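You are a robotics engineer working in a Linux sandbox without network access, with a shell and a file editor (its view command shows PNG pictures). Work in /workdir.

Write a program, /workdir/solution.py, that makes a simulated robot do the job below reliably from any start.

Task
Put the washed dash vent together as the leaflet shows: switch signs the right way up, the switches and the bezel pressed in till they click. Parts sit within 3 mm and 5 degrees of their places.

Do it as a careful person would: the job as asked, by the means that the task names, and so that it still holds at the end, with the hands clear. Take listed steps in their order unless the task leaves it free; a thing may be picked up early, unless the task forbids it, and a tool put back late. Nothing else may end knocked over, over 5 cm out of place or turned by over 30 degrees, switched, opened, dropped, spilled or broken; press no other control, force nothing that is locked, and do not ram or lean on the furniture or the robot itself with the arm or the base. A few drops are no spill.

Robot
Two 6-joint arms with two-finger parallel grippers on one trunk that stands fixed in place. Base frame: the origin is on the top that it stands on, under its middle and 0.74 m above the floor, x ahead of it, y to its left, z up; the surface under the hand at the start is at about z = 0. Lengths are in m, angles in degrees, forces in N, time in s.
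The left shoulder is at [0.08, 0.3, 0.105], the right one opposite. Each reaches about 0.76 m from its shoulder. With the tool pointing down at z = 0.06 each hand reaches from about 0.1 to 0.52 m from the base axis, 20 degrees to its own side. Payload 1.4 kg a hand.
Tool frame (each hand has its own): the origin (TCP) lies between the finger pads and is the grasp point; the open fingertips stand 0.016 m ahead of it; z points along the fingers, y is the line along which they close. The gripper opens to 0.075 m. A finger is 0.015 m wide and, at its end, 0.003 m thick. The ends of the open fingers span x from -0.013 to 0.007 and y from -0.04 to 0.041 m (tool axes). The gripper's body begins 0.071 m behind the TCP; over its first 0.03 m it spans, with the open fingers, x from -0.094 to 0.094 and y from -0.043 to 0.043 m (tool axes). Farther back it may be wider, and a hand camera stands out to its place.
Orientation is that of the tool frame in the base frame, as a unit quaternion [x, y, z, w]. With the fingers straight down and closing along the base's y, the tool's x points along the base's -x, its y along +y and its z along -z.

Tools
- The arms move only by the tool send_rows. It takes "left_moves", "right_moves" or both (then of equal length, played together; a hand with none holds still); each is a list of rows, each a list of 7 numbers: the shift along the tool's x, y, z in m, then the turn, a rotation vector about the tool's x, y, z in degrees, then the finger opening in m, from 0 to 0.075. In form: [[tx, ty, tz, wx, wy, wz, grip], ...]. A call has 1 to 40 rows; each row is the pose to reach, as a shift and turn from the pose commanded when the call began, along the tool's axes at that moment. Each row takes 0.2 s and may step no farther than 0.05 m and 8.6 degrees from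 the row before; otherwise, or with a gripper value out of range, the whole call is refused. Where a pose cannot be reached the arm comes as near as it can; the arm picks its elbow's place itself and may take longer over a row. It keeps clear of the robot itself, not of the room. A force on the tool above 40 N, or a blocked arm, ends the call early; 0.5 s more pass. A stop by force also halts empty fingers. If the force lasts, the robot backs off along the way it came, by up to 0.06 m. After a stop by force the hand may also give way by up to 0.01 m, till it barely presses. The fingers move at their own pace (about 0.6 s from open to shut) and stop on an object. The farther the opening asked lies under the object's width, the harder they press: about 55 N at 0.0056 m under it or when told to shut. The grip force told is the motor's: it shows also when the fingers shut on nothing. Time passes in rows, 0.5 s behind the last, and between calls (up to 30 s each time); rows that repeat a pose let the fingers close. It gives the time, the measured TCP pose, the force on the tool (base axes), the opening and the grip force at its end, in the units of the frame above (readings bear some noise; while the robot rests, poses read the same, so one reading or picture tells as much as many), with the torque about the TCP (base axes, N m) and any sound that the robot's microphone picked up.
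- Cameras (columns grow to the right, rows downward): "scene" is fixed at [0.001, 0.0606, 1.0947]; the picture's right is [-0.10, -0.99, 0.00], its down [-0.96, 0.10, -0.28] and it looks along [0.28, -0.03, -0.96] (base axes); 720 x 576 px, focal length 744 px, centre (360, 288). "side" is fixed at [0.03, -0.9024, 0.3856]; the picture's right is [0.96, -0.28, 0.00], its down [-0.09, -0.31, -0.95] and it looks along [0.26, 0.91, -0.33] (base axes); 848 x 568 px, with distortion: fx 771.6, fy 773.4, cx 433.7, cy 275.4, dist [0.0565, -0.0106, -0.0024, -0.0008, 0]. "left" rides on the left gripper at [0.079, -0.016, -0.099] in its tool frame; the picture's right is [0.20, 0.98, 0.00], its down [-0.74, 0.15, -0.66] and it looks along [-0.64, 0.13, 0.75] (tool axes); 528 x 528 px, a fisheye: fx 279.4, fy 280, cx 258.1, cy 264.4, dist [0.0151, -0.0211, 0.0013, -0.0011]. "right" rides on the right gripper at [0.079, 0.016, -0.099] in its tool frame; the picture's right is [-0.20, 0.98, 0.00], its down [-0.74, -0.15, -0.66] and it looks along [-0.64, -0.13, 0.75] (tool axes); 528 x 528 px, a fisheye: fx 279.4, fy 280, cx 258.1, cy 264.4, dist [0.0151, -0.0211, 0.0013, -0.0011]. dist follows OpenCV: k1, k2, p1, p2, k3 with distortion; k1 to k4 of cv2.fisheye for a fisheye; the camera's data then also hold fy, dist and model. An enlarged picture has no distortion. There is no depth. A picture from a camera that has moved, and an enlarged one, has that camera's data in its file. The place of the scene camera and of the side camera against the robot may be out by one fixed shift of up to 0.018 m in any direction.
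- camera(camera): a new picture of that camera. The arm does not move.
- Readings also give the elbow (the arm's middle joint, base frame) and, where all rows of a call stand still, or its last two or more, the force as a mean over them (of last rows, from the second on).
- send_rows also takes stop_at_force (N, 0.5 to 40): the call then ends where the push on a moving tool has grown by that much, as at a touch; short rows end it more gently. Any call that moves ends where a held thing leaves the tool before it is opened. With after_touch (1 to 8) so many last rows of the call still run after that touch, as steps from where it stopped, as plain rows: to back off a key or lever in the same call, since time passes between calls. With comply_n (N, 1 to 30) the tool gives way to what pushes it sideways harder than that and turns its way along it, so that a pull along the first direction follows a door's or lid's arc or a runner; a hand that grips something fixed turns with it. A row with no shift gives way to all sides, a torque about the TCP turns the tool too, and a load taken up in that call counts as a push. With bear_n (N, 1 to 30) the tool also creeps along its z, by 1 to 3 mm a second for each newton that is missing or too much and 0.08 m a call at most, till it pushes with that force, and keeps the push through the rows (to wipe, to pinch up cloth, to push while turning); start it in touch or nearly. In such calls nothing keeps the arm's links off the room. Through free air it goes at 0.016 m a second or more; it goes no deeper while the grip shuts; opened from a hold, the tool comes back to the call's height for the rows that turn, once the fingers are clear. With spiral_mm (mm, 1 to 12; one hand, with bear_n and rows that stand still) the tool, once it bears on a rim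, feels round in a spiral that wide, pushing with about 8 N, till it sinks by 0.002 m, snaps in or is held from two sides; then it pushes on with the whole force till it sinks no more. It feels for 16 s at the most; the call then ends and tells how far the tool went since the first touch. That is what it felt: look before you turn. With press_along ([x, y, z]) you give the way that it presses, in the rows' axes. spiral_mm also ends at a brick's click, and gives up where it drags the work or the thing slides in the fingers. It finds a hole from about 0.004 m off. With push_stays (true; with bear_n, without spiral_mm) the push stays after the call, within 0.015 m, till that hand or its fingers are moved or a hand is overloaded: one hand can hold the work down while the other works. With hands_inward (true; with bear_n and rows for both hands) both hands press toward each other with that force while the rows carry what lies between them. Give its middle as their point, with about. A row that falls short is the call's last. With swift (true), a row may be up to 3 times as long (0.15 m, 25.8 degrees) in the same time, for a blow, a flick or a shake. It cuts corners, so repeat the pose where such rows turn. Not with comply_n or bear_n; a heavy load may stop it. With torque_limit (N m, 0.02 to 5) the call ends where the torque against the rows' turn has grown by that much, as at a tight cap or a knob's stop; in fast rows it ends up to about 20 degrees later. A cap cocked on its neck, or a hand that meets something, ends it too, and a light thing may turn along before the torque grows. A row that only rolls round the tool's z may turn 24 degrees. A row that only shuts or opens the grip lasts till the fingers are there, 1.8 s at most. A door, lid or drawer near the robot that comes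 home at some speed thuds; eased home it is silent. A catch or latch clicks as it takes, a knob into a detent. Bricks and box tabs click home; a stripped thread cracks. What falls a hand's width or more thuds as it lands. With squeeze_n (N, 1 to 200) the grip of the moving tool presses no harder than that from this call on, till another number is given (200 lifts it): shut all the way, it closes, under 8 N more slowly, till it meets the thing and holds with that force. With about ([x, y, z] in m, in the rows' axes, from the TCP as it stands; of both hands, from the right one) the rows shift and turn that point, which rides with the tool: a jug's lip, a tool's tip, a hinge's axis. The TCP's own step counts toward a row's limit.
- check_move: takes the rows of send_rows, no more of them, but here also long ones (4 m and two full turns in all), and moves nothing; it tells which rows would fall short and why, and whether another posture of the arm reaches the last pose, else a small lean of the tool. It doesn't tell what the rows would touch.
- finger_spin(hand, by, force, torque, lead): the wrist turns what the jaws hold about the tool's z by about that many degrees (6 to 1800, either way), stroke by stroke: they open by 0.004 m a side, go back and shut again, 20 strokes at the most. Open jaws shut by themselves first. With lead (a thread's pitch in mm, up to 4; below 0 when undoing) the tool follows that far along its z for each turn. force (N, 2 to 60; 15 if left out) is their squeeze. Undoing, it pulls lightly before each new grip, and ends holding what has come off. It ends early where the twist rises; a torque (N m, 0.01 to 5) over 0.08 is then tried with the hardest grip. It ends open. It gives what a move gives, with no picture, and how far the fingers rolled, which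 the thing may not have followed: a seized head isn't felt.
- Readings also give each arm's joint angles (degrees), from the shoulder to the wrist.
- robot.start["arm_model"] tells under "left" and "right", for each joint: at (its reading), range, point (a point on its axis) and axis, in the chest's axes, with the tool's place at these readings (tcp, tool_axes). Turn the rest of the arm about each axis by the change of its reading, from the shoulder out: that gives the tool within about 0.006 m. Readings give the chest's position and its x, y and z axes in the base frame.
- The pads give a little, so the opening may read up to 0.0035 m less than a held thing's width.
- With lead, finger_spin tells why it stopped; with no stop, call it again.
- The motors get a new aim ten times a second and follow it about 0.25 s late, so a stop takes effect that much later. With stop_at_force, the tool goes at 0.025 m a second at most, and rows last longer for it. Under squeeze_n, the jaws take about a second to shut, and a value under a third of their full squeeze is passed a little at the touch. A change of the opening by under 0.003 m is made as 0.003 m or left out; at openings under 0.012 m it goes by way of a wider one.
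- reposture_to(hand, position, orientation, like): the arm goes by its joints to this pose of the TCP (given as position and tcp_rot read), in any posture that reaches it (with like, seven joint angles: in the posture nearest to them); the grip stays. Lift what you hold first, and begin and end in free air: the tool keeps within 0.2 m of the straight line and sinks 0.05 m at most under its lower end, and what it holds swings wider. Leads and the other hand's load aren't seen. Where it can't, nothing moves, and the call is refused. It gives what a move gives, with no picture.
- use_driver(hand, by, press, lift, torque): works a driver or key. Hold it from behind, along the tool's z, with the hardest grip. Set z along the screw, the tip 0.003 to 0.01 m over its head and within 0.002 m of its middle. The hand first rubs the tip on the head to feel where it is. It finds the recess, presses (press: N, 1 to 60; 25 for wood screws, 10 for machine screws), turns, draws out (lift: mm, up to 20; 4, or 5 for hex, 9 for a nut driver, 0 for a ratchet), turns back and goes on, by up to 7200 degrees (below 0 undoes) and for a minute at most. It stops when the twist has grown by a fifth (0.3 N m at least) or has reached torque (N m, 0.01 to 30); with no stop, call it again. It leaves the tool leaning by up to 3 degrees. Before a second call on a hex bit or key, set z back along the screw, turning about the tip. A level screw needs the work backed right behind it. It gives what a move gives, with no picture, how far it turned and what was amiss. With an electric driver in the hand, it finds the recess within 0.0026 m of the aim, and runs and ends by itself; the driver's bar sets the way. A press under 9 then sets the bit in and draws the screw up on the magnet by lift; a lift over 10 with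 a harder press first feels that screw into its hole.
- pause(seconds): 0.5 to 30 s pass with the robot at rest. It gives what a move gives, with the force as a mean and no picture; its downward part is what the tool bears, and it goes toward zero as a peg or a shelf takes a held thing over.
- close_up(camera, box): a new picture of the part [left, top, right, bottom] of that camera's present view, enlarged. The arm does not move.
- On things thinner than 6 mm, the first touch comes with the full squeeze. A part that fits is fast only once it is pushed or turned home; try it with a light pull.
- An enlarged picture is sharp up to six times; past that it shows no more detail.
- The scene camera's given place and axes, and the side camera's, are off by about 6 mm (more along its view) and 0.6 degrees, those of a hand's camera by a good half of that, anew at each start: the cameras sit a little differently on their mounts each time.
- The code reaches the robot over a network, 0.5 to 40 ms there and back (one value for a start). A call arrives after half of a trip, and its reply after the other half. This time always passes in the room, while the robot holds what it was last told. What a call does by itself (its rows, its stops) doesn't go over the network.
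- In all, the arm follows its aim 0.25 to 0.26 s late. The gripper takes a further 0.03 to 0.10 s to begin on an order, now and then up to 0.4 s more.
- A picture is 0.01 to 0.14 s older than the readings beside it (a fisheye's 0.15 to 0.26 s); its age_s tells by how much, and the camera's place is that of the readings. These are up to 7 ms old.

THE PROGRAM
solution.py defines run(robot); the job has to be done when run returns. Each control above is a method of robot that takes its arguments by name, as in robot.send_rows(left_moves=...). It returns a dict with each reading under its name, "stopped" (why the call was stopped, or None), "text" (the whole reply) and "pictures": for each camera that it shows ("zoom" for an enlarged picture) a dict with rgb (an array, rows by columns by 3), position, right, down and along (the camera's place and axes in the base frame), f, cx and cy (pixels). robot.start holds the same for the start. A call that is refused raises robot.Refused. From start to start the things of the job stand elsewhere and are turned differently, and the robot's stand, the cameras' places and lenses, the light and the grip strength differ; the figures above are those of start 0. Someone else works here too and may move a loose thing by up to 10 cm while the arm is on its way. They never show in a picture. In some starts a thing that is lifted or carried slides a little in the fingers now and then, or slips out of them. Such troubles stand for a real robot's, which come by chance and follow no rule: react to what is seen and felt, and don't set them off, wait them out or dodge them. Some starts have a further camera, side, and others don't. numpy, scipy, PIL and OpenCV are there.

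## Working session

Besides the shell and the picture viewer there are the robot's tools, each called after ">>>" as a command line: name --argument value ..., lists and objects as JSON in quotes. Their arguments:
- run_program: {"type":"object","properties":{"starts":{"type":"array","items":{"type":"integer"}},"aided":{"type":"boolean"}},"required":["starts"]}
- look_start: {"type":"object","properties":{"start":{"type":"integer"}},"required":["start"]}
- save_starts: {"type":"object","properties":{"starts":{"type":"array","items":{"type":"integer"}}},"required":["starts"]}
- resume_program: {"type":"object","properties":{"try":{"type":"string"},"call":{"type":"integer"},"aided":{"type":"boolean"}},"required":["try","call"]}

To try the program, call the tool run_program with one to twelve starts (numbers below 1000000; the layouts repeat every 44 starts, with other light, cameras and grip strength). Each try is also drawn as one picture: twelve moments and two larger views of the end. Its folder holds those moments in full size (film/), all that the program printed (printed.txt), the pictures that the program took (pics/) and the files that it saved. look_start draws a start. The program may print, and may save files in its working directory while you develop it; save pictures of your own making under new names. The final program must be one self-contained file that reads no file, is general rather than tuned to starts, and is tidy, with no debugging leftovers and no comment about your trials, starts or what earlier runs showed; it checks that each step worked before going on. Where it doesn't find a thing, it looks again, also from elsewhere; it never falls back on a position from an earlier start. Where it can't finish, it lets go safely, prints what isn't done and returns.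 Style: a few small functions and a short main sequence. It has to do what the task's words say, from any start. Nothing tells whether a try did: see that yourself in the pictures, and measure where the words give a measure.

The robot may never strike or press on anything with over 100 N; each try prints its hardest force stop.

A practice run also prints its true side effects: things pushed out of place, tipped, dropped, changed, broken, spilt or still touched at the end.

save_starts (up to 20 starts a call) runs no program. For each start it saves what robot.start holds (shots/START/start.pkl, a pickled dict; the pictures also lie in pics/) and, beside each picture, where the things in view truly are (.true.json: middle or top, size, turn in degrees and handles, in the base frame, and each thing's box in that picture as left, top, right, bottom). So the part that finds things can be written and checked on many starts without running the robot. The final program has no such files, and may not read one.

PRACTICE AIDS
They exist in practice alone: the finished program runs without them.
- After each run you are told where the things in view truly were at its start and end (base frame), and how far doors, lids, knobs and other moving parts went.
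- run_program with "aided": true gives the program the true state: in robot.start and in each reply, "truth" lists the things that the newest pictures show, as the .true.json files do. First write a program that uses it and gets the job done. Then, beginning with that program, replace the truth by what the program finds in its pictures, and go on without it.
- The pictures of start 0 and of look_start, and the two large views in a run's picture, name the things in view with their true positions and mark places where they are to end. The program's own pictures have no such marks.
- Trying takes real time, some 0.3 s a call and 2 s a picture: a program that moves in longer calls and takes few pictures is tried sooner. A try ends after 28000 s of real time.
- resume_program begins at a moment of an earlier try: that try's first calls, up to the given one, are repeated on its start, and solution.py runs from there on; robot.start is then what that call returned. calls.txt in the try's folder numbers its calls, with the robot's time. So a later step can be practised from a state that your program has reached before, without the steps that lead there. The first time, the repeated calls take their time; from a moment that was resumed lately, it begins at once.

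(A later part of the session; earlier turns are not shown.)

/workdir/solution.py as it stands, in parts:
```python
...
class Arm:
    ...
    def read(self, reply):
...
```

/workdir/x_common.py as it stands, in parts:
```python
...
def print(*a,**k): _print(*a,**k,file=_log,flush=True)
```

>>> run_program --starts '[352,261,252,218,219,232,134,135,137,138,139,140]'

```text
start 352: the program ran to its end; ended at 1512 s after 7447 calls; force stops 0; side effects: none; picture: runs/072_start352/film.png
truly, at the start (base frame, m): short vane middle [0.24, -0.245, 0.016], turned -90.0 degrees; short vane middle [0.272, -0.245, 0.016], turned -90.0 degrees; short vane middle [0.304, -0.245, 0.016], turned -90.0 degrees; short vane middle [0.336, -0.245, 0.016], turned -90.0 degrees; long vane middle [0.25, 0.305, 0.017], turned -90.0 degrees; long vane middle [0.282, 0.305, 0.017], turned -90.0 degrees; long vane middle [0.346, 0.305, 0.017], turned -90.0 degrees; long vane middle [0.41, 0.305, 0.017], turned -90.0 degrees; slider vane middle [0.045, 0.116, 0.004], turned 163.0 degrees; slider vane middle [0.512, 0.361, 0.004], turned -80.0 degrees; vent thumbwheel middle [0.184, -0.027, 0.015], turned -65.0 degrees; vent thumbwheel middle [0.125, -0.254, 0.015], turned -21.0 degrees; hazard switch middle [0.491, -0.252, 0.014], turned 159.0 degrees; demister switch middle [0.302, -0.417, 0.014], turned 41.0 degrees; lock switch middle [0.431, -0.153, 0.014], turned -171.0 degrees; vent bezel middle [0.412, 0.044, 0.009], turned -89.0 degrees
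truly, at the end (base frame, m): short vane middle [0.27, -0.056, 0.031], turned -180.0 degrees; short vane middle [0.269, -0.018, 0.031], turned -180.0 degrees; short vane middle [0.27, 0.116, 0.031], turned -180.0 degrees; short vane middle [0.27, 0.078, 0.031], turned -180.0 degrees; long vane middle [0.247, 0.096, 0.06], turned -90.0 degrees; long vane middle [0.293, -0.037, 0.06], turned -90.0 degrees; long vane middle [0.247, -0.037, 0.06], turned 90.0 degrees; long vane middle [0.293, 0.097, 0.06], turned -90.0 degrees; slider vane middle [0.27, -0.037, 0.063], turned 90.0 degrees; slider vane middle [0.27, 0.097, 0.063], turned 90.0 degrees; vent thumbwheel middle [0.27, 0.161, 0.062], turned 91.0 degrees; vent thumbwheel middle [0.27, -0.101, 0.062], turned -90.0 degrees; hazard switch middle [0.297, 0.03, 0.066], turned -90.0 degrees; demister switch middle [0.27, 0.03, 0.066], turned -90.0 degrees; lock switch middle [0.243, 0.03, 0.066], turned -90.0 degrees; vent bezel middle [0.27, 0.03, 0.066], turned -90.0 degrees
the vent is put together

start 261: the program ran to its end; ended at 1314 s after 5688 calls; force stops 0; side effects: none; picture: runs/072_start261/film.png
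truly, at the start (base frame, m): short vane middle [0.19, -0.445, 0.016], turned -90.0 degrees; short vane middle [0.222, -0.445, 0.016], turned -90.0 degrees; short vane middle [0.254, -0.445, 0.016], turned -90.0 degrees; short vane middle [0.286, -0.445, 0.016], turned -90.0 degrees; long vane middle [0.2, 0.105, 0.017], turned -90.0 degrees; long vane middle [0.232, 0.105, 0.017], turned -90.0 degrees; long vane middle [0.296, 0.105, 0.017], turned -90.0 degrees; long vane middle [0.36, 0.105, 0.017], turned -90.0 degrees; slider vane middle [0.298, 0.191, 0.004], turned -22.0 degrees; slider vane middle [0.413, 0.06, 0.004], turned 84.0 degrees; vent thumbwheel middle [0.129, -0.387, 0.015], turned -12.0 degrees; vent thumbwheel middle [0.547, -0.466, 0.015], turned -166.0 degrees; hazard switch middle [0.51, -0.368, 0.014], turned -51.0 degrees; demister switch middle [0.497, -0.424, 0.014], turned -118.0 degrees; lock switch middle [0.323, -0.343, 0.014], turned 42.0 degrees; vent bezel middle [0.395, -0.157, 0.009], turned 87.0 degrees
truly, at the end (base frame, m): short vane middle [0.219, -0.084, 0.031], turned 0.0 degrees; short vane middle [0.22, -0.122, 0.031], turned 0.0 degrees; short vane middle [0.22, -0.218, 0.031], turned 0.0 degrees; short vane middle [0.22, -0.256, 0.031], turned 0.0 degrees; long vane middle [0.243, -0.237, 0.06], turned -90.0 degrees; long vane middle [0.197, -0.236, 0.06], turned -90.0 degrees; long vane middle [0.197, -0.102, 0.06], turned -90.0 degrees; long vane middle [0.243, -0.102, 0.06], turned -90.0 degrees; slider vane middle [0.22, -0.236, 0.063], turned 90.0 degrees; slider vane middle [0.22, -0.104, 0.063], turned 90.0 degrees; vent thumbwheel middle [0.22, -0.038, 0.062], turned -90.0 degrees; vent thumbwheel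 middle [0.22, -0.3, 0.062], turned 90.0 degrees; hazard switch middle [0.247, -0.17, 0.066], turned -90.0 degrees; demister switch middle [0.22, -0.17, 0.066], turned -90.0 degrees; lock switch middle [0.193, -0.17, 0.066], turned -90.0 degrees; vent bezel middle [0.22, -0.17, 0.066], turned 90.0 degrees
setback: the right hand missed the thumbwheel
setback: the right hand doesn't get to the thumbwheel
setback: the thumbwheel is not where it was
the vent is put together

start 252: the program ran to its end; ended at 1367 s after 6298 calls; force stops 0; side effects: none; picture: runs/072_start252/film.png
truly, at the start (base frame, m): short vane middle [0.24, -0.145, 0.016], turned -90.0 degrees; short vane middle [0.272, -0.145, 0.016], turned -90.0 degrees; short vane middle [0.304, -0.145, 0.016], turned -90.0 degrees; short vane middle [0.336, -0.145, 0.016], turned -90.0 degrees; long vane middle [0.25, 0.405, 0.017], turned -90.0 degrees; long vane middle [0.282, 0.405, 0.017], turned -90.0 degrees; long vane middle [0.346, 0.405, 0.017], turned -90.0 degrees; long vane middle [0.41, 0.405, 0.017], turned -90.0 degrees; slider vane middle [0.092, 0.459, 0.004], turned -96.0 degrees; slider vane middle [0.478, 0.47, 0.004], turned -140.0 degrees; vent thumbwheel middle [0.186, 0.215, 0.015], turned 111.0 degrees; vent thumbwheel middle [0.534, -0.21, 0.015], turned 5.0 degrees; hazard switch middle [0.619, -0.19, 0.014], turned -75.0 degrees; demister switch middle [0.382, -0.309, 0.014], turned 103.0 degrees; lock switch middle [0.522, -0.12, 0.014], turned 135.0 degrees; vent bezel middle [0.43, 0.133, 0.009], turned -88.0 degrees
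truly, at the end (base frame, m): short vane middle [0.27, 0.216, 0.031], turned 0.0 degrees; short vane middle [0.271, 0.178, 0.031], turned 0.0 degrees; short vane middle [0.27, 0.082, 0.031], turned -180.0 degrees; short vane middle [0.271, 0.044, 0.031], turned 180.0 degrees; long vane middle [0.247, 0.197, 0.06], turned 90.0 degrees; long vane middle [0.247, 0.064, 0.06], turned 90.0 degrees; long vane middle [0.293, 0.062, 0.06], turned 90.0 degrees; long vane middle [0.293, 0.197, 0.06], turned 90.0 degrees; slider vane middle [0.27, 0.063, 0.063], turned 90.0 degrees; slider vane middle [0.27, 0.197, 0.063], turned 90.0 degrees; vent thumbwheel middle [0.27, 0.261, 0.062], turned 90.0 degrees; vent thumbwheel middle [0.27, -0.001, 0.062], turned -90.0 degrees; hazard switch middle [0.297, 0.13, 0.066], turned -90.0 degrees; demister switch middle [0.27, 0.13, 0.066], turned -90.0 degrees; lock switch middle [0.243, 0.13, 0.066], turned -90.0 degrees; vent bezel middle [0.27, 0.13, 0.066], turned -90.0 degrees
setback: the left hand has no room at the slider vane
the vent is put together

start 218: the program ran to its end; ended at 1297 s after 5297 calls; force stops 0; side effects: none; picture: runs/072_start218/film.png
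truly, at the start (base frame, m): short vane middle [0.24, -0.145, 0.016], turned -90.0 degrees; short vane middle [0.272, -0.145, 0.016], turned -90.0 degrees; short vane middle [0.304, -0.145, 0.016], turned -90.0 degrees; short vane middle [0.336, -0.145, 0.016], turned -90.0 degrees; long vane middle [0.25, 0.405, 0.017], turned -90.0 degrees; long vane middle [0.282, 0.405, 0.017], turned -90.0 degrees; long vane middle [0.346, 0.405, 0.017], turned -90.0 degrees; long vane middle [0.41, 0.405, 0.017], turned -90.0 degrees; slider vane middle [0.491, 0.402, 0.004], turned 89.0 degrees; slider vane middle [0.217, 0.325, 0.004], turned 6.0 degrees; vent thumbwheel middle [0.531, -0.11, 0.015], turned 133.0 degrees; vent thumbwheel middle [0.474, -0.271, 0.015], turned 137.0 degrees; hazard switch middle [0.542, -0.206, 0.014], turned -27.0 degrees; demister switch middle [0.584, -0.262, 0.014], turned 166.0 degrees; lock switch middle [0.435, -0.093, 0.016], turned -90.0 degrees; vent bezel middle [0.442, 0.117, 0.009], turned 74.0 degrees
truly, at the end (base frame, m): short vane middle [0.271, 0.178, 0.031], turned 0.0 degrees; short vane middle [0.269, 0.082, 0.031], turned 0.0 degrees; short vane middle [0.27, 0.216, 0.031], turned 0.0 degrees; short vane middle [0.27, 0.044, 0.031], turned 180.0 degrees; long vane middle [0.293, 0.197, 0.06], turned 90.0 degrees; long vane middle [0.247, 0.197, 0.06], turned 90.0 degrees; long vane middle [0.247, 0.062, 0.06], turned 90.0 degrees; long vane middle [0.293, 0.064, 0.06], turned 90.0 degrees; slider vane middle [0.27, 0.197, 0.063], turned -90.0 degrees; slider vane middle [0.27, 0.063, 0.063], turned 90.0 degrees; vent thumbwheel middle [0.27, 0.261, 0.062], turned -90.0 degrees; vent thumbwheel middle [0.27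, -0.001, 0.062], turned 90.0 degrees; hazard switch middle [0.297, 0.13, 0.066], turned -90.0 degrees; demister switch middle [0.27, 0.13, 0.066], turned -90.0 degrees; lock switch middle [0.243, 0.13, 0.066], turned -90.0 degrees; vent bezel middle [0.27, 0.13, 0.066], turned 90.0 degrees
setback: the left hand missed the slider vane
the vent is put together

start 219: the program ran to its end; ended at 1280 s after 7191 calls; force stops 0; side effects: none; picture: runs/072_start219/film.png
truly, at the start (base frame, m): short vane middle [0.19, -0.095, 0.016], turned -90.0 degrees; short vane middle [0.222, -0.095, 0.016], turned -90.0 degrees; short vane middle [0.254, -0.095, 0.016], turned -90.0 degrees; short vane middle [0.286, -0.095, 0.016], turned -90.0 degrees; long vane middle [0.2, 0.455, 0.017], turned -90.0 degrees; long vane middle [0.232, 0.455, 0.017], turned -90.0 degrees; long vane middle [0.296, 0.455, 0.017], turned -90.0 degrees; long vane middle [0.36, 0.455, 0.017], turned -90.0 degrees; slider vane middle [0.454, 0.438, 0.004], turned 87.0 degrees; slider vane middle [0.328, 0.455, 0.02], turned -90.0 degrees; vent thumbwheel middle [-0.006, 0.115, 0.015], turned -83.0 degrees; vent thumbwheel middle [0.046, 0.104, 0.015], turned 176.0 degrees; hazard switch middle [0.344, -0.221, 0.014], turned 10.0 degrees; demister switch middle [0.35, -0.281, 0.014], turned -150.0 degrees; lock switch middle [0.385, -0.043, 0.016], turned -90.0 degrees; vent bezel middle [0.376, 0.18, 0.009], turned -89.0 degrees
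truly, at the end (base frame, m): short vane middle [0.22, 0.094, 0.031], turned 0.0 degrees; short vane middle [0.219, 0.228, 0.031], turned 0.0 degrees; short vane middle [0.22, 0.132, 0.031], turned 0.0 degrees; short vane middle [0.22, 0.266, 0.031], turned 0.0 degrees; long vane middle [0.243, 0.247, 0.06], turned 90.0 degrees; long vane middle [0.243, 0.113, 0.06], turned 90.0 degrees; long vane middle [0.197, 0.247, 0.06], turned 90.0 degrees; long vane middle [0.197, 0.114, 0.06], turned 90.0 degrees; slider vane middle [0.22, 0.113, 0.063], turned 90.0 degrees; slider vane middle [0.22, 0.247, 0.063], turned 90.0 degrees; vent thumbwheel middle [0.22, 0.05, 0.062], turned -89.0 degrees; vent thumbwheel middle [0.22, 0.31, 0.062], turned -90.0 degrees; hazard switch middle [0.247, 0.18, 0.066], turned -90.0 degrees; demister switch middle [0.22, 0.18, 0.066], turned -90.0 degrees; lock switch middle [0.193, 0.18, 0.066], turned -90.0 degrees; vent bezel middle [0.22, 0.18, 0.066], turned -90.0 degrees
the vent is put together

start 232: the program ran to its end; ended at 1498 s after 6146 calls; force stops 0; side effects: none; picture: runs/072_start232/film.png
truly, at the start (base frame, m): short vane middle [0.24, -0.145, 0.016], turned -90.0 degrees; short vane middle [0.272, -0.145, 0.016], turned -90.0 degrees; short vane middle [0.304, -0.145, 0.016], turned -90.0 degrees; short vane middle [0.336, -0.145, 0.016], turned -90.0 degrees; long vane middle [0.25, 0.405, 0.017], turned -90.0 degrees; long vane middle [0.282, 0.405, 0.017], turned -90.0 degrees; long vane middle [0.346, 0.405, 0.017], turned -90.0 degrees; long vane middle [0.41, 0.405, 0.017], turned -90.0 degrees; slider vane middle [0.14, 0.459, 0.004], turned 63.0 degrees; slider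 vane middle [0.526, 0.221, 0.004], turned 89.0 degrees; vent thumbwheel middle [0.203, 0.053, 0.015], turned 161.0 degrees; vent thumbwheel middle [0.34, 0.027, 0.015], turned 0.0 degrees; hazard switch middle [0.503, -0.117, 0.014], turned 2.0 degrees; demister switch middle [0.427, -0.242, 0.014], turned -74.0 degrees; lock switch middle [0.42, -0.033, 0.014], turned -48.0 degrees; vent bezel middle [0.438, 0.163, 0.009], turned -83.0 degrees
truly, at the end (base frame, m): short vane middle [0.27, 0.216, 0.031], turned 0.0 degrees; short vane middle [0.27, 0.178, 0.031], turned 0.0 degrees; short vane middle [0.27, 0.044, 0.031], turned 180.0 degrees; short vane middle [0.27, 0.082, 0.031], turned -180.0 degrees; long vane middle [0.248, 0.197, 0.06], turned 90.0 degrees; long vane middle [0.247, 0.062, 0.06], turned 90.0 degrees; long vane middle [0.293, 0.063, 0.06], turned 90.0 degrees; long vane middle [0.293, 0.196, 0.06], turned -90.0 degrees; slider vane middle [0.27, 0.063, 0.063], turned 90.0 degrees; slider vane middle [0.27, 0.196, 0.063], turned 90.0 degrees; vent thumbwheel middle [0.27, 0.261, 0.062], turned -90.0 degrees; vent thumbwheel middle [0.27, 0.0, 0.062], turned 90.0 degrees; hazard switch middle [0.297, 0.13, 0.066], turned -90.0 degrees; demister switch middle [0.27, 0.13, 0.066], turned -90.0 degrees; lock switch middle [0.243, 0.13, 0.066], turned -90.0 degrees; vent bezel middle [0.27, 0.13, 0.066], turned -90.0 degrees
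setback: the right hand doesn't get to the hazard switch
the vent is put together

start 134: the program ran to its end; ended at 1202 s after 7099 calls; force stops 0; side effects: none; picture: runs/072_start134/film.png
truly, at the start (base frame, m): short vane middle [0.19, -0.395, 0.016], turned -90.0 degrees; short vane middle [0.222, -0.395, 0.016], turned -90.0 degrees; short vane middle [0.254, -0.395, 0.016], turned -90.0 degrees; short vane middle [0.286, -0.395, 0.016], turned -90.0 degrees; long vane middle [0.2, 0.155, 0.017], turned -90.0 degrees; long vane middle [0.232, 0.155, 0.017], turned -90.0 degrees; long vane middle [0.296, 0.155, 0.017], turned -90.0 degrees; long vane middle [0.36, 0.155, 0.017], turned -90.0 degrees; slider vane middle [0.447, 0.211, 0.004], turned -20.0 degrees; slider vane middle [0.416, 0.101, 0.004], turned 49.0 degrees; vent thumbwheel middle [0.441, -0.308, 0.015], turned -135.0 degrees; vent thumbwheel middle [0.483, -0.192, 0.015], turned -2.0 degrees; hazard switch middle [0.385, -0.395, 0.016], turned -90.0 degrees; demister switch middle [0.549, -0.448, 0.014], turned -73.0 degrees; lock switch middle [0.547, -0.358, 0.014], turned 25.0 degrees; vent bezel middle [0.37, -0.12, 0.009], turned -90.0 degrees
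truly, at the end (base frame, m): short vane middle [0.219, -0.072, 0.031], turned 0.0 degrees; short vane middle [0.22, -0.206, 0.031], turned 0.0 degrees; short vane middle [0.22, -0.168, 0.031], turned 0.0 degrees; short vane middle [0.22, -0.034, 0.031], turned 0.0 degrees; long vane middle [0.243, -0.054, 0.06], turned -90.0 degrees; long vane middle [0.197, -0.187, 0.06], turned -90.0 degrees; long vane middle [0.243, -0.186, 0.06], turned -90.0 degrees; long vane middle [0.197, -0.054, 0.06], turned -90.0 degrees; slider vane middle [0.22, -0.053, 0.063], turned 90.0 degrees; slider vane middle [0.22, -0.187, 0.063], turned 90.0 degrees; vent thumbwheel middle [0.22, -0.251, 0.062], turned -91.0 degrees; vent thumbwheel middle [0.22, 0.011, 0.062], turned 89.0 degrees; hazard switch middle [0.247, -0.12, 0.066], turned -90.0 degrees; demister switch middle [0.22, -0.12, 0.066], turned -90.0 degrees; lock switch middle [0.193, -0.12, 0.066], turned -90.0 degrees; vent bezel middle [0.22, -0.12, 0.066], turned -90.0 degrees
setback: the right hand doesn't get to the long vane
the vent is put together

start 135: the program ran to its end; ended at 1618 s after 6408 calls; force stops 0; side effects: none; picture: runs/072_start135/film.png
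truly, at the start (base frame, m): short vane middle [0.24, -0.395, 0.016], turned -90.0 degrees; short vane middle [0.272, -0.395, 0.016], turned -90.0 degrees; short vane middle [0.304, -0.395, 0.016], turned -90.0 degrees; short vane middle [0.336, -0.395, 0.016], turned -90.0 degrees; long vane middle [0.25, 0.155, 0.017], turned -90.0 degrees; long vane middle [0.282, 0.155, 0.017], turned -90.0 degrees; long vane middle [0.346, 0.155, 0.017], turned -90.0 degrees; long vane middle [0.41, 0.155, 0.017], turned -90.0 degrees; slider vane middle [0.117, -0.011, 0.004], turned -40.0 degrees; slider vane middle [0.509, 0.214, 0.004], turned -24.0 degrees; vent thumbwheel middle [0.507, -0.433, 0.015], turned 148.0 degrees; vent thumbwheel middle [0.137, -0.412, 0.015], turned -15.0 degrees; hazard switch middle [0.435, -0.395, 0.016], turned -90.0 degrees; demister switch middle [0.499, -0.523, 0.014], turned 144.0 degrees; lock switch middle [0.4, -0.302, 0.014], turned 159.0 degrees; vent bezel middle [0.415, -0.096, 0.009], turned -95.0 degrees
truly, at the end (base frame, m): short vane middle [0.27, -0.168, 0.031], turned 0.0 degrees; short vane middle [0.27, -0.072, 0.031], turned 0.0 degrees; short vane middle [0.27, -0.206, 0.031], turned 0.0 degrees; short vane middle [0.27, -0.034, 0.031], turned 0.0 degrees; long vane middle [0.293, -0.052, 0.06], turned -90.0 degrees; long vane middle [0.247, -0.186, 0.06], turned -90.0 degrees; long vane middle [0.293, -0.187, 0.06], turned -90.0 degrees; long vane middle [0.247, -0.053, 0.06], turned -90.0 degrees; slider vane middle [0.27, -0.187, 0.063], turned 90.0 degrees; slider vane middle [0.27, -0.053, 0.063], turned 90.0 degrees; vent thumbwheel middle [0.27, -0.251, 0.062], turned -91.0 degrees; vent thumbwheel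 middle [0.27, 0.011, 0.062], turned 88.0 degrees; hazard switch middle [0.297, -0.12, 0.066], turned -90.0 degrees; demister switch middle [0.27, -0.12, 0.066], turned -90.0 degrees; lock switch middle [0.243, -0.12, 0.066], turned -90.0 degrees; vent bezel middle [0.27, -0.12, 0.066], turned -90.0 degrees
setback: the long vane doesn't go in
setback: the long vane doesn't go in
setback: the long vane doesn't go in
the vent is put together

start 137: the program ran to its end; ended at 1486 s after 7340 calls; force stops 0; side effects: none; picture: runs/072_start137/film.png
truly, at the start (base frame, m): short vane middle [0.24, -0.245, 0.016], turned -90.0 degrees; short vane middle [0.272, -0.245, 0.016], turned -90.0 degrees; short vane middle [0.304, -0.245, 0.016], turned -90.0 degrees; short vane middle [0.336, -0.245, 0.016], turned -90.0 degrees; long vane middle [0.25, 0.305, 0.017], turned -90.0 degrees; long vane middle [0.282, 0.305, 0.017], turned -90.0 degrees; long vane middle [0.346, 0.305, 0.017], turned -90.0 degrees; long vane middle [0.41, 0.305, 0.017], turned -90.0 degrees; slider vane middle [0.138, 0.202, 0.004], turned -110.0 degrees; slider vane middle [0.214, 0.396, 0.004], turned 174.0 degrees; vent thumbwheel middle [0.598, -0.304, 0.015], turned 5.0 degrees; vent thumbwheel middle [0.337, -0.362, 0.015], turned 63.0 degrees; hazard switch middle [0.547, -0.22, 0.014], turned -17.0 degrees; demister switch middle [0.513, -0.289, 0.014], turned -115.0 degrees; lock switch middle [0.484, -0.179, 0.014], turned -126.0 degrees; vent bezel middle [0.421, 0.018, 0.009], turned -97.0 degrees
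truly, at the end (base frame, m): short vane middle [0.27, -0.018, 0.031], turned -180.0 degrees; short vane middle [0.27, -0.056, 0.031], turned 180.0 degrees; short vane middle [0.27, 0.078, 0.031], turned -180.0 degrees; short vane middle [0.27, 0.116, 0.031], turned -180.0 degrees; long vane middle [0.293, -0.038, 0.06], turned -90.0 degrees; long vane middle [0.247, -0.037, 0.06], turned -90.0 degrees; long vane middle [0.247, 0.096, 0.06], turned 90.0 degrees; long vane middle [0.293, 0.096, 0.06], turned 90.0 degrees; slider vane middle [0.27, 0.097, 0.063], turned 90.0 degrees; slider vane middle [0.27, -0.037, 0.063], turned 90.0 degrees; vent thumbwheel middle [0.27, 0.162, 0.062], turned -90.0 degrees; vent thumbwheel middle [0.27, -0.101, 0.062], turned 90.0 degrees; hazard switch middle [0.297, 0.03, 0.066], turned -90.0 degrees; demister switch middle [0.27, 0.03, 0.066], turned -90.0 degrees; lock switch middle [0.243, 0.03, 0.066], turned -90.0 degrees; vent bezel middle [0.27, 0.03, 0.066], turned -90.0 degrees
setback: the slider vane is not where it was
setback: the left hand has no room at the slider vane
the vent is put together

start 138: the program ran to its end; ended at 1360 s after 7521 calls; force stops 0; side effects: none; picture: runs/072_start138/film.png
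truly, at the start (base frame, m): short vane middle [0.24, -0.445, 0.016], turned -90.0 degrees; short vane middle [0.272, -0.445, 0.016], turned -90.0 degrees; short vane middle [0.304, -0.445, 0.016], turned -90.0 degrees; short vane middle [0.336, -0.445, 0.016], turned -90.0 degrees; long vane middle [0.25, 0.105, 0.017], turned -90.0 degrees; long vane middle [0.282, 0.105, 0.017], turned -90.0 degrees; long vane middle [0.346, 0.105, 0.017], turned -90.0 degrees; long vane middle [0.41, 0.105, 0.017], turned -90.0 degrees; slider vane middle [0.314, 0.105, 0.02], turned -90.0 degrees; slider vane middle [0.147, 0.024, 0.004], turned 116.0 degrees; vent thumbwheel middle [0.212, -0.556, 0.015], turned 164.0 degrees; vent thumbwheel middle [0.097, -0.461, 0.015], turned 128.0 degrees; hazard switch middle [0.554, -0.4, 0.014], turned 22.0 degrees; demister switch middle [0.517, -0.524, 0.014], turned 111.0 degrees; lock switch middle [0.55, -0.339, 0.014], turned -14.0 degrees; vent bezel middle [0.388, -0.138, 0.009], turned 85.0 degrees
truly, at the end (base frame, m): short vane middle [0.269, -0.256, 0.031], turned 0.0 degrees; short vane middle [0.27, -0.218, 0.031], turned 0.0 degrees; short vane middle [0.269, -0.122, 0.031], turned 0.0 degrees; short vane middle [0.27, -0.084, 0.031], turned 0.0 degrees; long vane middle [0.247, -0.103, 0.06], turned -90.0 degrees; long vane middle [0.247, -0.237, 0.06], turned -90.0 degrees; long vane middle [0.293, -0.237, 0.06], turned -90.0 degrees; long vane middle [0.293, -0.104, 0.06], turned -90.0 degrees; slider vane middle [0.27, -0.104, 0.063], turned -90.0 degrees; slider vane middle [0.27, -0.238, 0.063], turned 90.0 degrees; vent thumbwheel middle [0.27, -0.039, 0.062], turned -91.0 degrees; vent thumbwheel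 middle [0.27, -0.3, 0.062], turned -90.0 degrees; hazard switch middle [0.297, -0.17, 0.066], turned -90.0 degrees; demister switch middle [0.27, -0.17, 0.066], turned -90.0 degrees; lock switch middle [0.243, -0.17, 0.066], turned -90.0 degrees; vent bezel middle [0.27, -0.17, 0.066], turned 90.0 degrees
the vent is put together

start 139: the program ran to its end; ended at 1354 s after 7008 calls; force stops 0; side effects: none; picture: runs/072_start139/film.png
truly, at the start (base frame, m): short vane middle [0.24, -0.245, 0.016], turned -90.0 degrees; short vane middle [0.272, -0.245, 0.016], turned -90.0 degrees; short vane middle [0.304, -0.245, 0.016], turned -90.0 degrees; short vane middle [0.336, -0.245, 0.016], turned -90.0 degrees; long vane middle [0.25, 0.305, 0.017], turned -90.0 degrees; long vane middle [0.282, 0.305, 0.017], turned -90.0 degrees; long vane middle [0.346, 0.305, 0.017], turned -90.0 degrees; long vane middle [0.41, 0.305, 0.017], turned -90.0 degrees; slider vane middle [0.484, 0.267, 0.004], turned -101.0 degrees; slider vane middle [0.084, 0.168, 0.004], turned 156.0 degrees; vent thumbwheel middle [0.208, -0.21, 0.015], turned -15.0 degrees; vent thumbwheel middle [0.175, -0.117, 0.015], turned 154.0 degrees; hazard switch middle [0.555, -0.274, 0.014], turned 19.0 degrees; demister switch middle [0.631, -0.243, 0.014], turned 142.0 degrees; lock switch middle [0.478, -0.236, 0.014], turned -119.0 degrees; vent bezel middle [0.434, 0.012, 0.009], turned -94.0 degrees
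truly, at the end (base frame, m): short vane middle [0.269, -0.056, 0.031], turned 0.0 degrees; short vane middle [0.27, 0.116, 0.031], turned 180.0 degrees; short vane middle [0.27, 0.078, 0.031], turned -180.0 degrees; short vane middle [0.27, -0.018, 0.031], turned -180.0 degrees; long vane middle [0.293, -0.038, 0.06], turned 90.0 degrees; long vane middle [0.247, 0.096, 0.06], turned -90.0 degrees; long vane middle [0.247, -0.038, 0.06], turned 90.0 degrees; long vane middle [0.293, 0.096, 0.06], turned -90.0 degrees; slider vane middle [0.27, -0.036, 0.063], turned 90.0 degrees; slider vane middle [0.27, 0.096, 0.063], turned 90.0 degrees; vent thumbwheel middle [0.27, 0.161, 0.062], turned -89.0 degrees; vent thumbwheel middle [0.27, -0.101, 0.062], turned 90.0 degrees; hazard switch middle [0.297, 0.03, 0.066], turned -90.0 degrees; demister switch middle [0.27, 0.03, 0.066], turned -90.0 degrees; lock switch middle [0.243, 0.03, 0.066], turned -90.0 degrees; vent bezel middle [0.27, 0.03, 0.066], turned -90.0 degrees
the vent is put together

start 140: the program ran to its end; ended at 1237 s after 6490 calls; force stops 0; side effects: none; picture: runs/072_start140/film.png
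truly, at the start (base frame, m): short vane middle [0.24, -0.245, 0.016], turned -90.0 degrees; short vane middle [0.272, -0.245, 0.016], turned -90.0 degrees; short vane middle [0.304, -0.245, 0.016], turned -90.0 degrees; short vane middle [0.336, -0.245, 0.016], turned -90.0 degrees; long vane middle [0.25, 0.305, 0.017], turned -90.0 degrees; long vane middle [0.282, 0.305, 0.017], turned -90.0 degrees; long vane middle [0.346, 0.305, 0.017], turned -90.0 degrees; long vane middle [0.41, 0.305, 0.017], turned -90.0 degrees; slider vane middle [0.449, 0.405, 0.004], turned 121.0 degrees; slider vane middle [0.147, 0.183, 0.004], turned -150.0 degrees; vent thumbwheel middle [0.478, -0.279, 0.015], turned -68.0 degrees; vent thumbwheel middle [0.215, -0.154, 0.011], turned -87.0 degrees; hazard switch middle [0.495, -0.157, 0.014], turned -62.0 degrees; demister switch middle [0.569, -0.291, 0.014], turned 89.0 degrees; lock switch middle [0.369, -0.152, 0.014], turned 82.0 degrees; vent bezel middle [0.408, 0.08, 0.009], turned -88.0 degrees
truly, at the end (base frame, m): short vane middle [0.27, -0.018, 0.031], turned 180.0 degrees; short vane middle [0.27, 0.116, 0.031], turned -180.0 degrees; short vane middle [0.269, 0.078, 0.031], turned -180.0 degrees; short vane middle [0.269, -0.056, 0.031], turned -180.0 degrees; long vane middle [0.247, 0.096, 0.06], turned -90.0 degrees; long vane middle [0.293, 0.097, 0.06], turned -90.0 degrees; long vane middle [0.293, -0.038, 0.06], turned 90.0 degrees; long vane middle [0.247, -0.037, 0.06], turned -90.0 degrees; slider vane middle [0.27, -0.038, 0.063], turned 90.0 degrees; slider vane middle [0.27, 0.096, 0.063], turned -90.0 degrees; vent thumbwheel middle [0.27, 0.161, 0.062], turned 90.0 degrees; vent thumbwheel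 middle [0.27, -0.101, 0.062], turned -90.0 degrees; hazard switch middle [0.297, 0.03, 0.066], turned -90.0 degrees; demister switch middle [0.27, 0.03, 0.066], turned -90.0 degrees; lock switch middle [0.243, 0.03, 0.066], turned -90.0 degrees; vent bezel middle [0.27, 0.03, 0.066], turned -90.0 degrees
the vent is put together
```

```bash
cd /workdir; cmp solution.py runs/072_start140/solution.py && cmp solution.py bak/final_072.py && echo same; python3 - <<'E'
import cv2,glob,numpy as np
tiles=[]
for d in sorted(glob.glob('runs/072_start*')):
    im=cv2.imread(sorted(glob.glob(d+'/film/*.png'))[-1]); f=im.astype(int)
    m=((f[...,2]>f[...,1]*1.45)&(f[...,2]>70)&(f[...,1]>f[...,0]*0.95)).astype(np.uint8)
    m=cv2.morphologyEx(m,cv2.MORPH_CLOSE,np.ones((9,9),np.uint8))
    n,l,st,c=cv2.connectedComponentsWithStats(m); k=1+st[1:,4].argmax(); x,y,w,h=st[k,:4]; r=max(w,h)*0.62
    t=cv2.getRectSubPix(im,(int(2*r),int(1.5*r)),(float(x+w/2),float(y+h/2)))
    t=cv2.resize(t,(400,300),interpolation=cv2.INTER_CUBIC); cv2.putText(t,d[14:],(4,18),0,0.6,(0,255,255),2); tiles.append(t)
cv2.imwrite('v/a.png',np.vstack([np.hstack(tiles[i:i+4]) for i in (0,4,8)]))
E
grep -n "#" solution.py | grep -i "start \|trial\|run \|debug\|todo" | head; tail -22 solution.py
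```

```text
same
        except Exception as trouble:
            print("setback:", trouble)
        arm, posture = bench.latest
        arm.shunned.append(posture)
        for arm in bench.arms:
                withdraw(bench, arm)
    return False


def run(robot):
    bench, steps = Bench(robot), list(JOB)
    for arm in bench.arms:
        persist(bench, calibrate, arm)
    while steps and persist(bench, install, *steps[0], tries=16):
        steps.pop(0)
    for arm in bench.arms:
        if arm.load:
            persist(bench, set_aside, arm)
        persist(bench, Bench.park, arm)
    missing = [kind.name for kind, count in KINDS.items() if sum(part.kind is kind and part.seated for part in bench.parts) < count]
    print("not done: " + ", ".join(missing) if missing else "the vent is put together")
```

View /workdir/v/a.png

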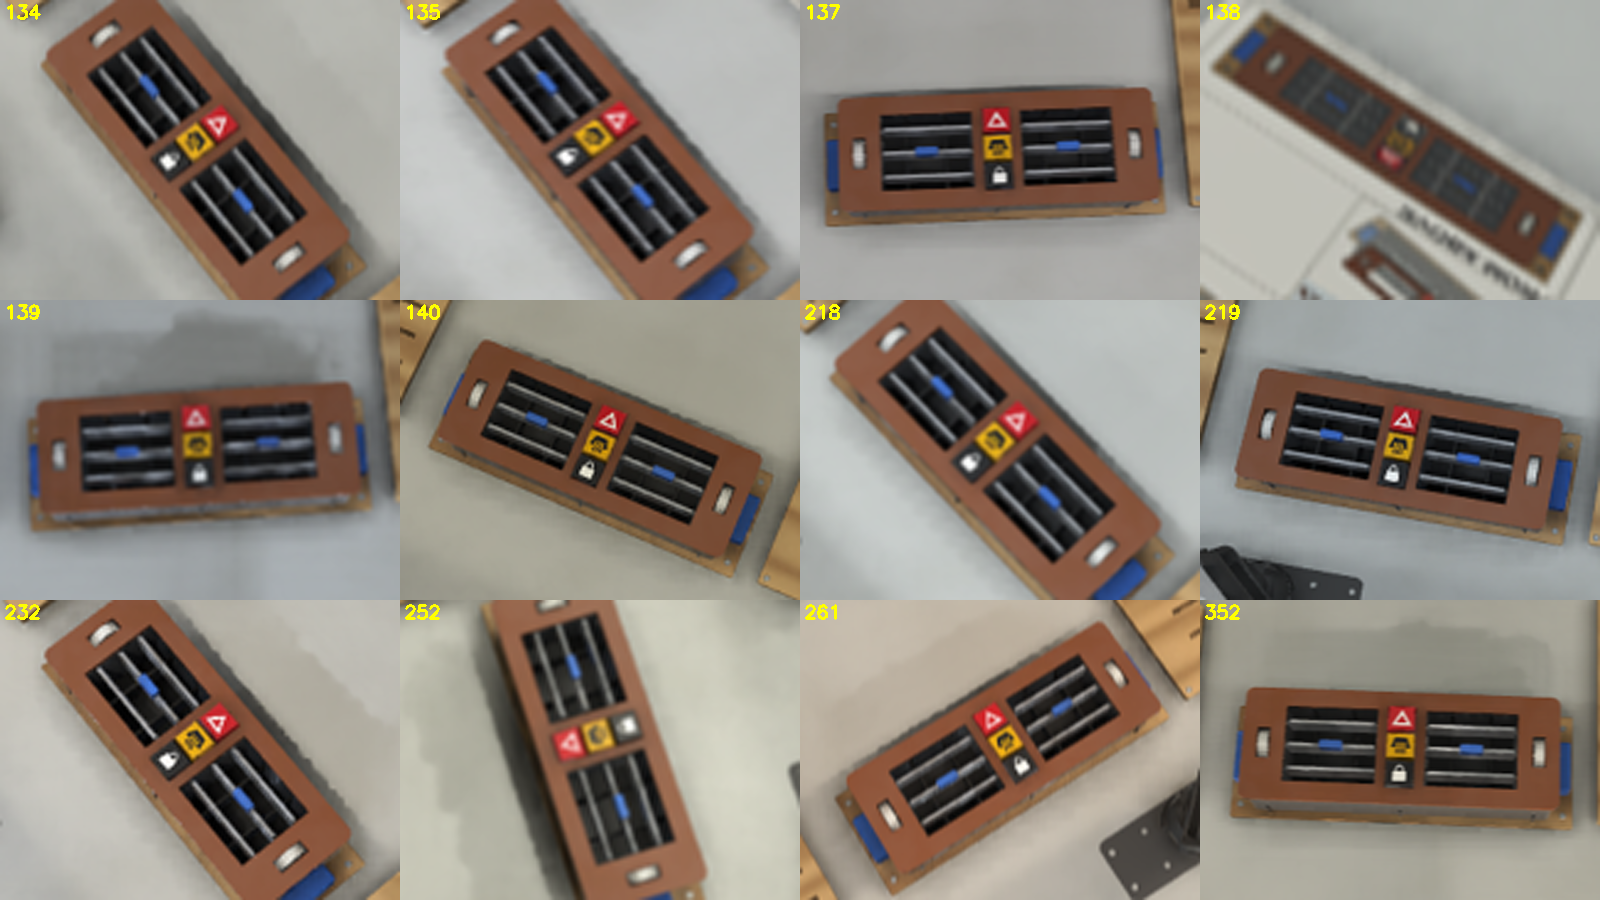

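```bash
cd /workdir && cp "$(ls runs/072_start138/film/*.png | tail -1)" v/a.png
```

```text
(no output)
```

View /workdir/v/a.png

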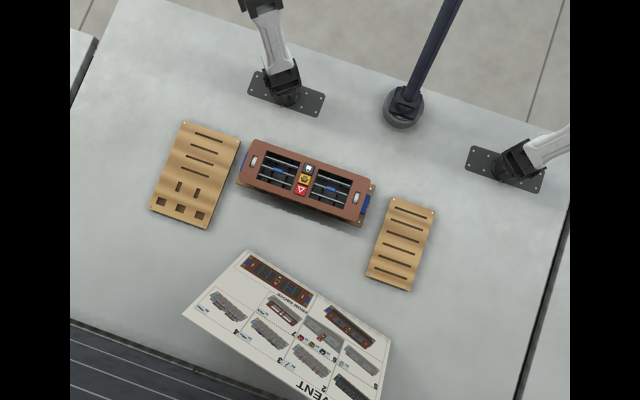

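```bash
cd /workdir && cmp solution.py bak/final_072.py && echo identical && python3 -c "import ast;ast.parse(open('solution.py').read());print('parses')" && wc -l solution.py && grep -nE "open\(|truth|pickle|imwrite|np\.load|np\.save" solution.py | head
```

```text
identical
parses
1993 solution.py
```

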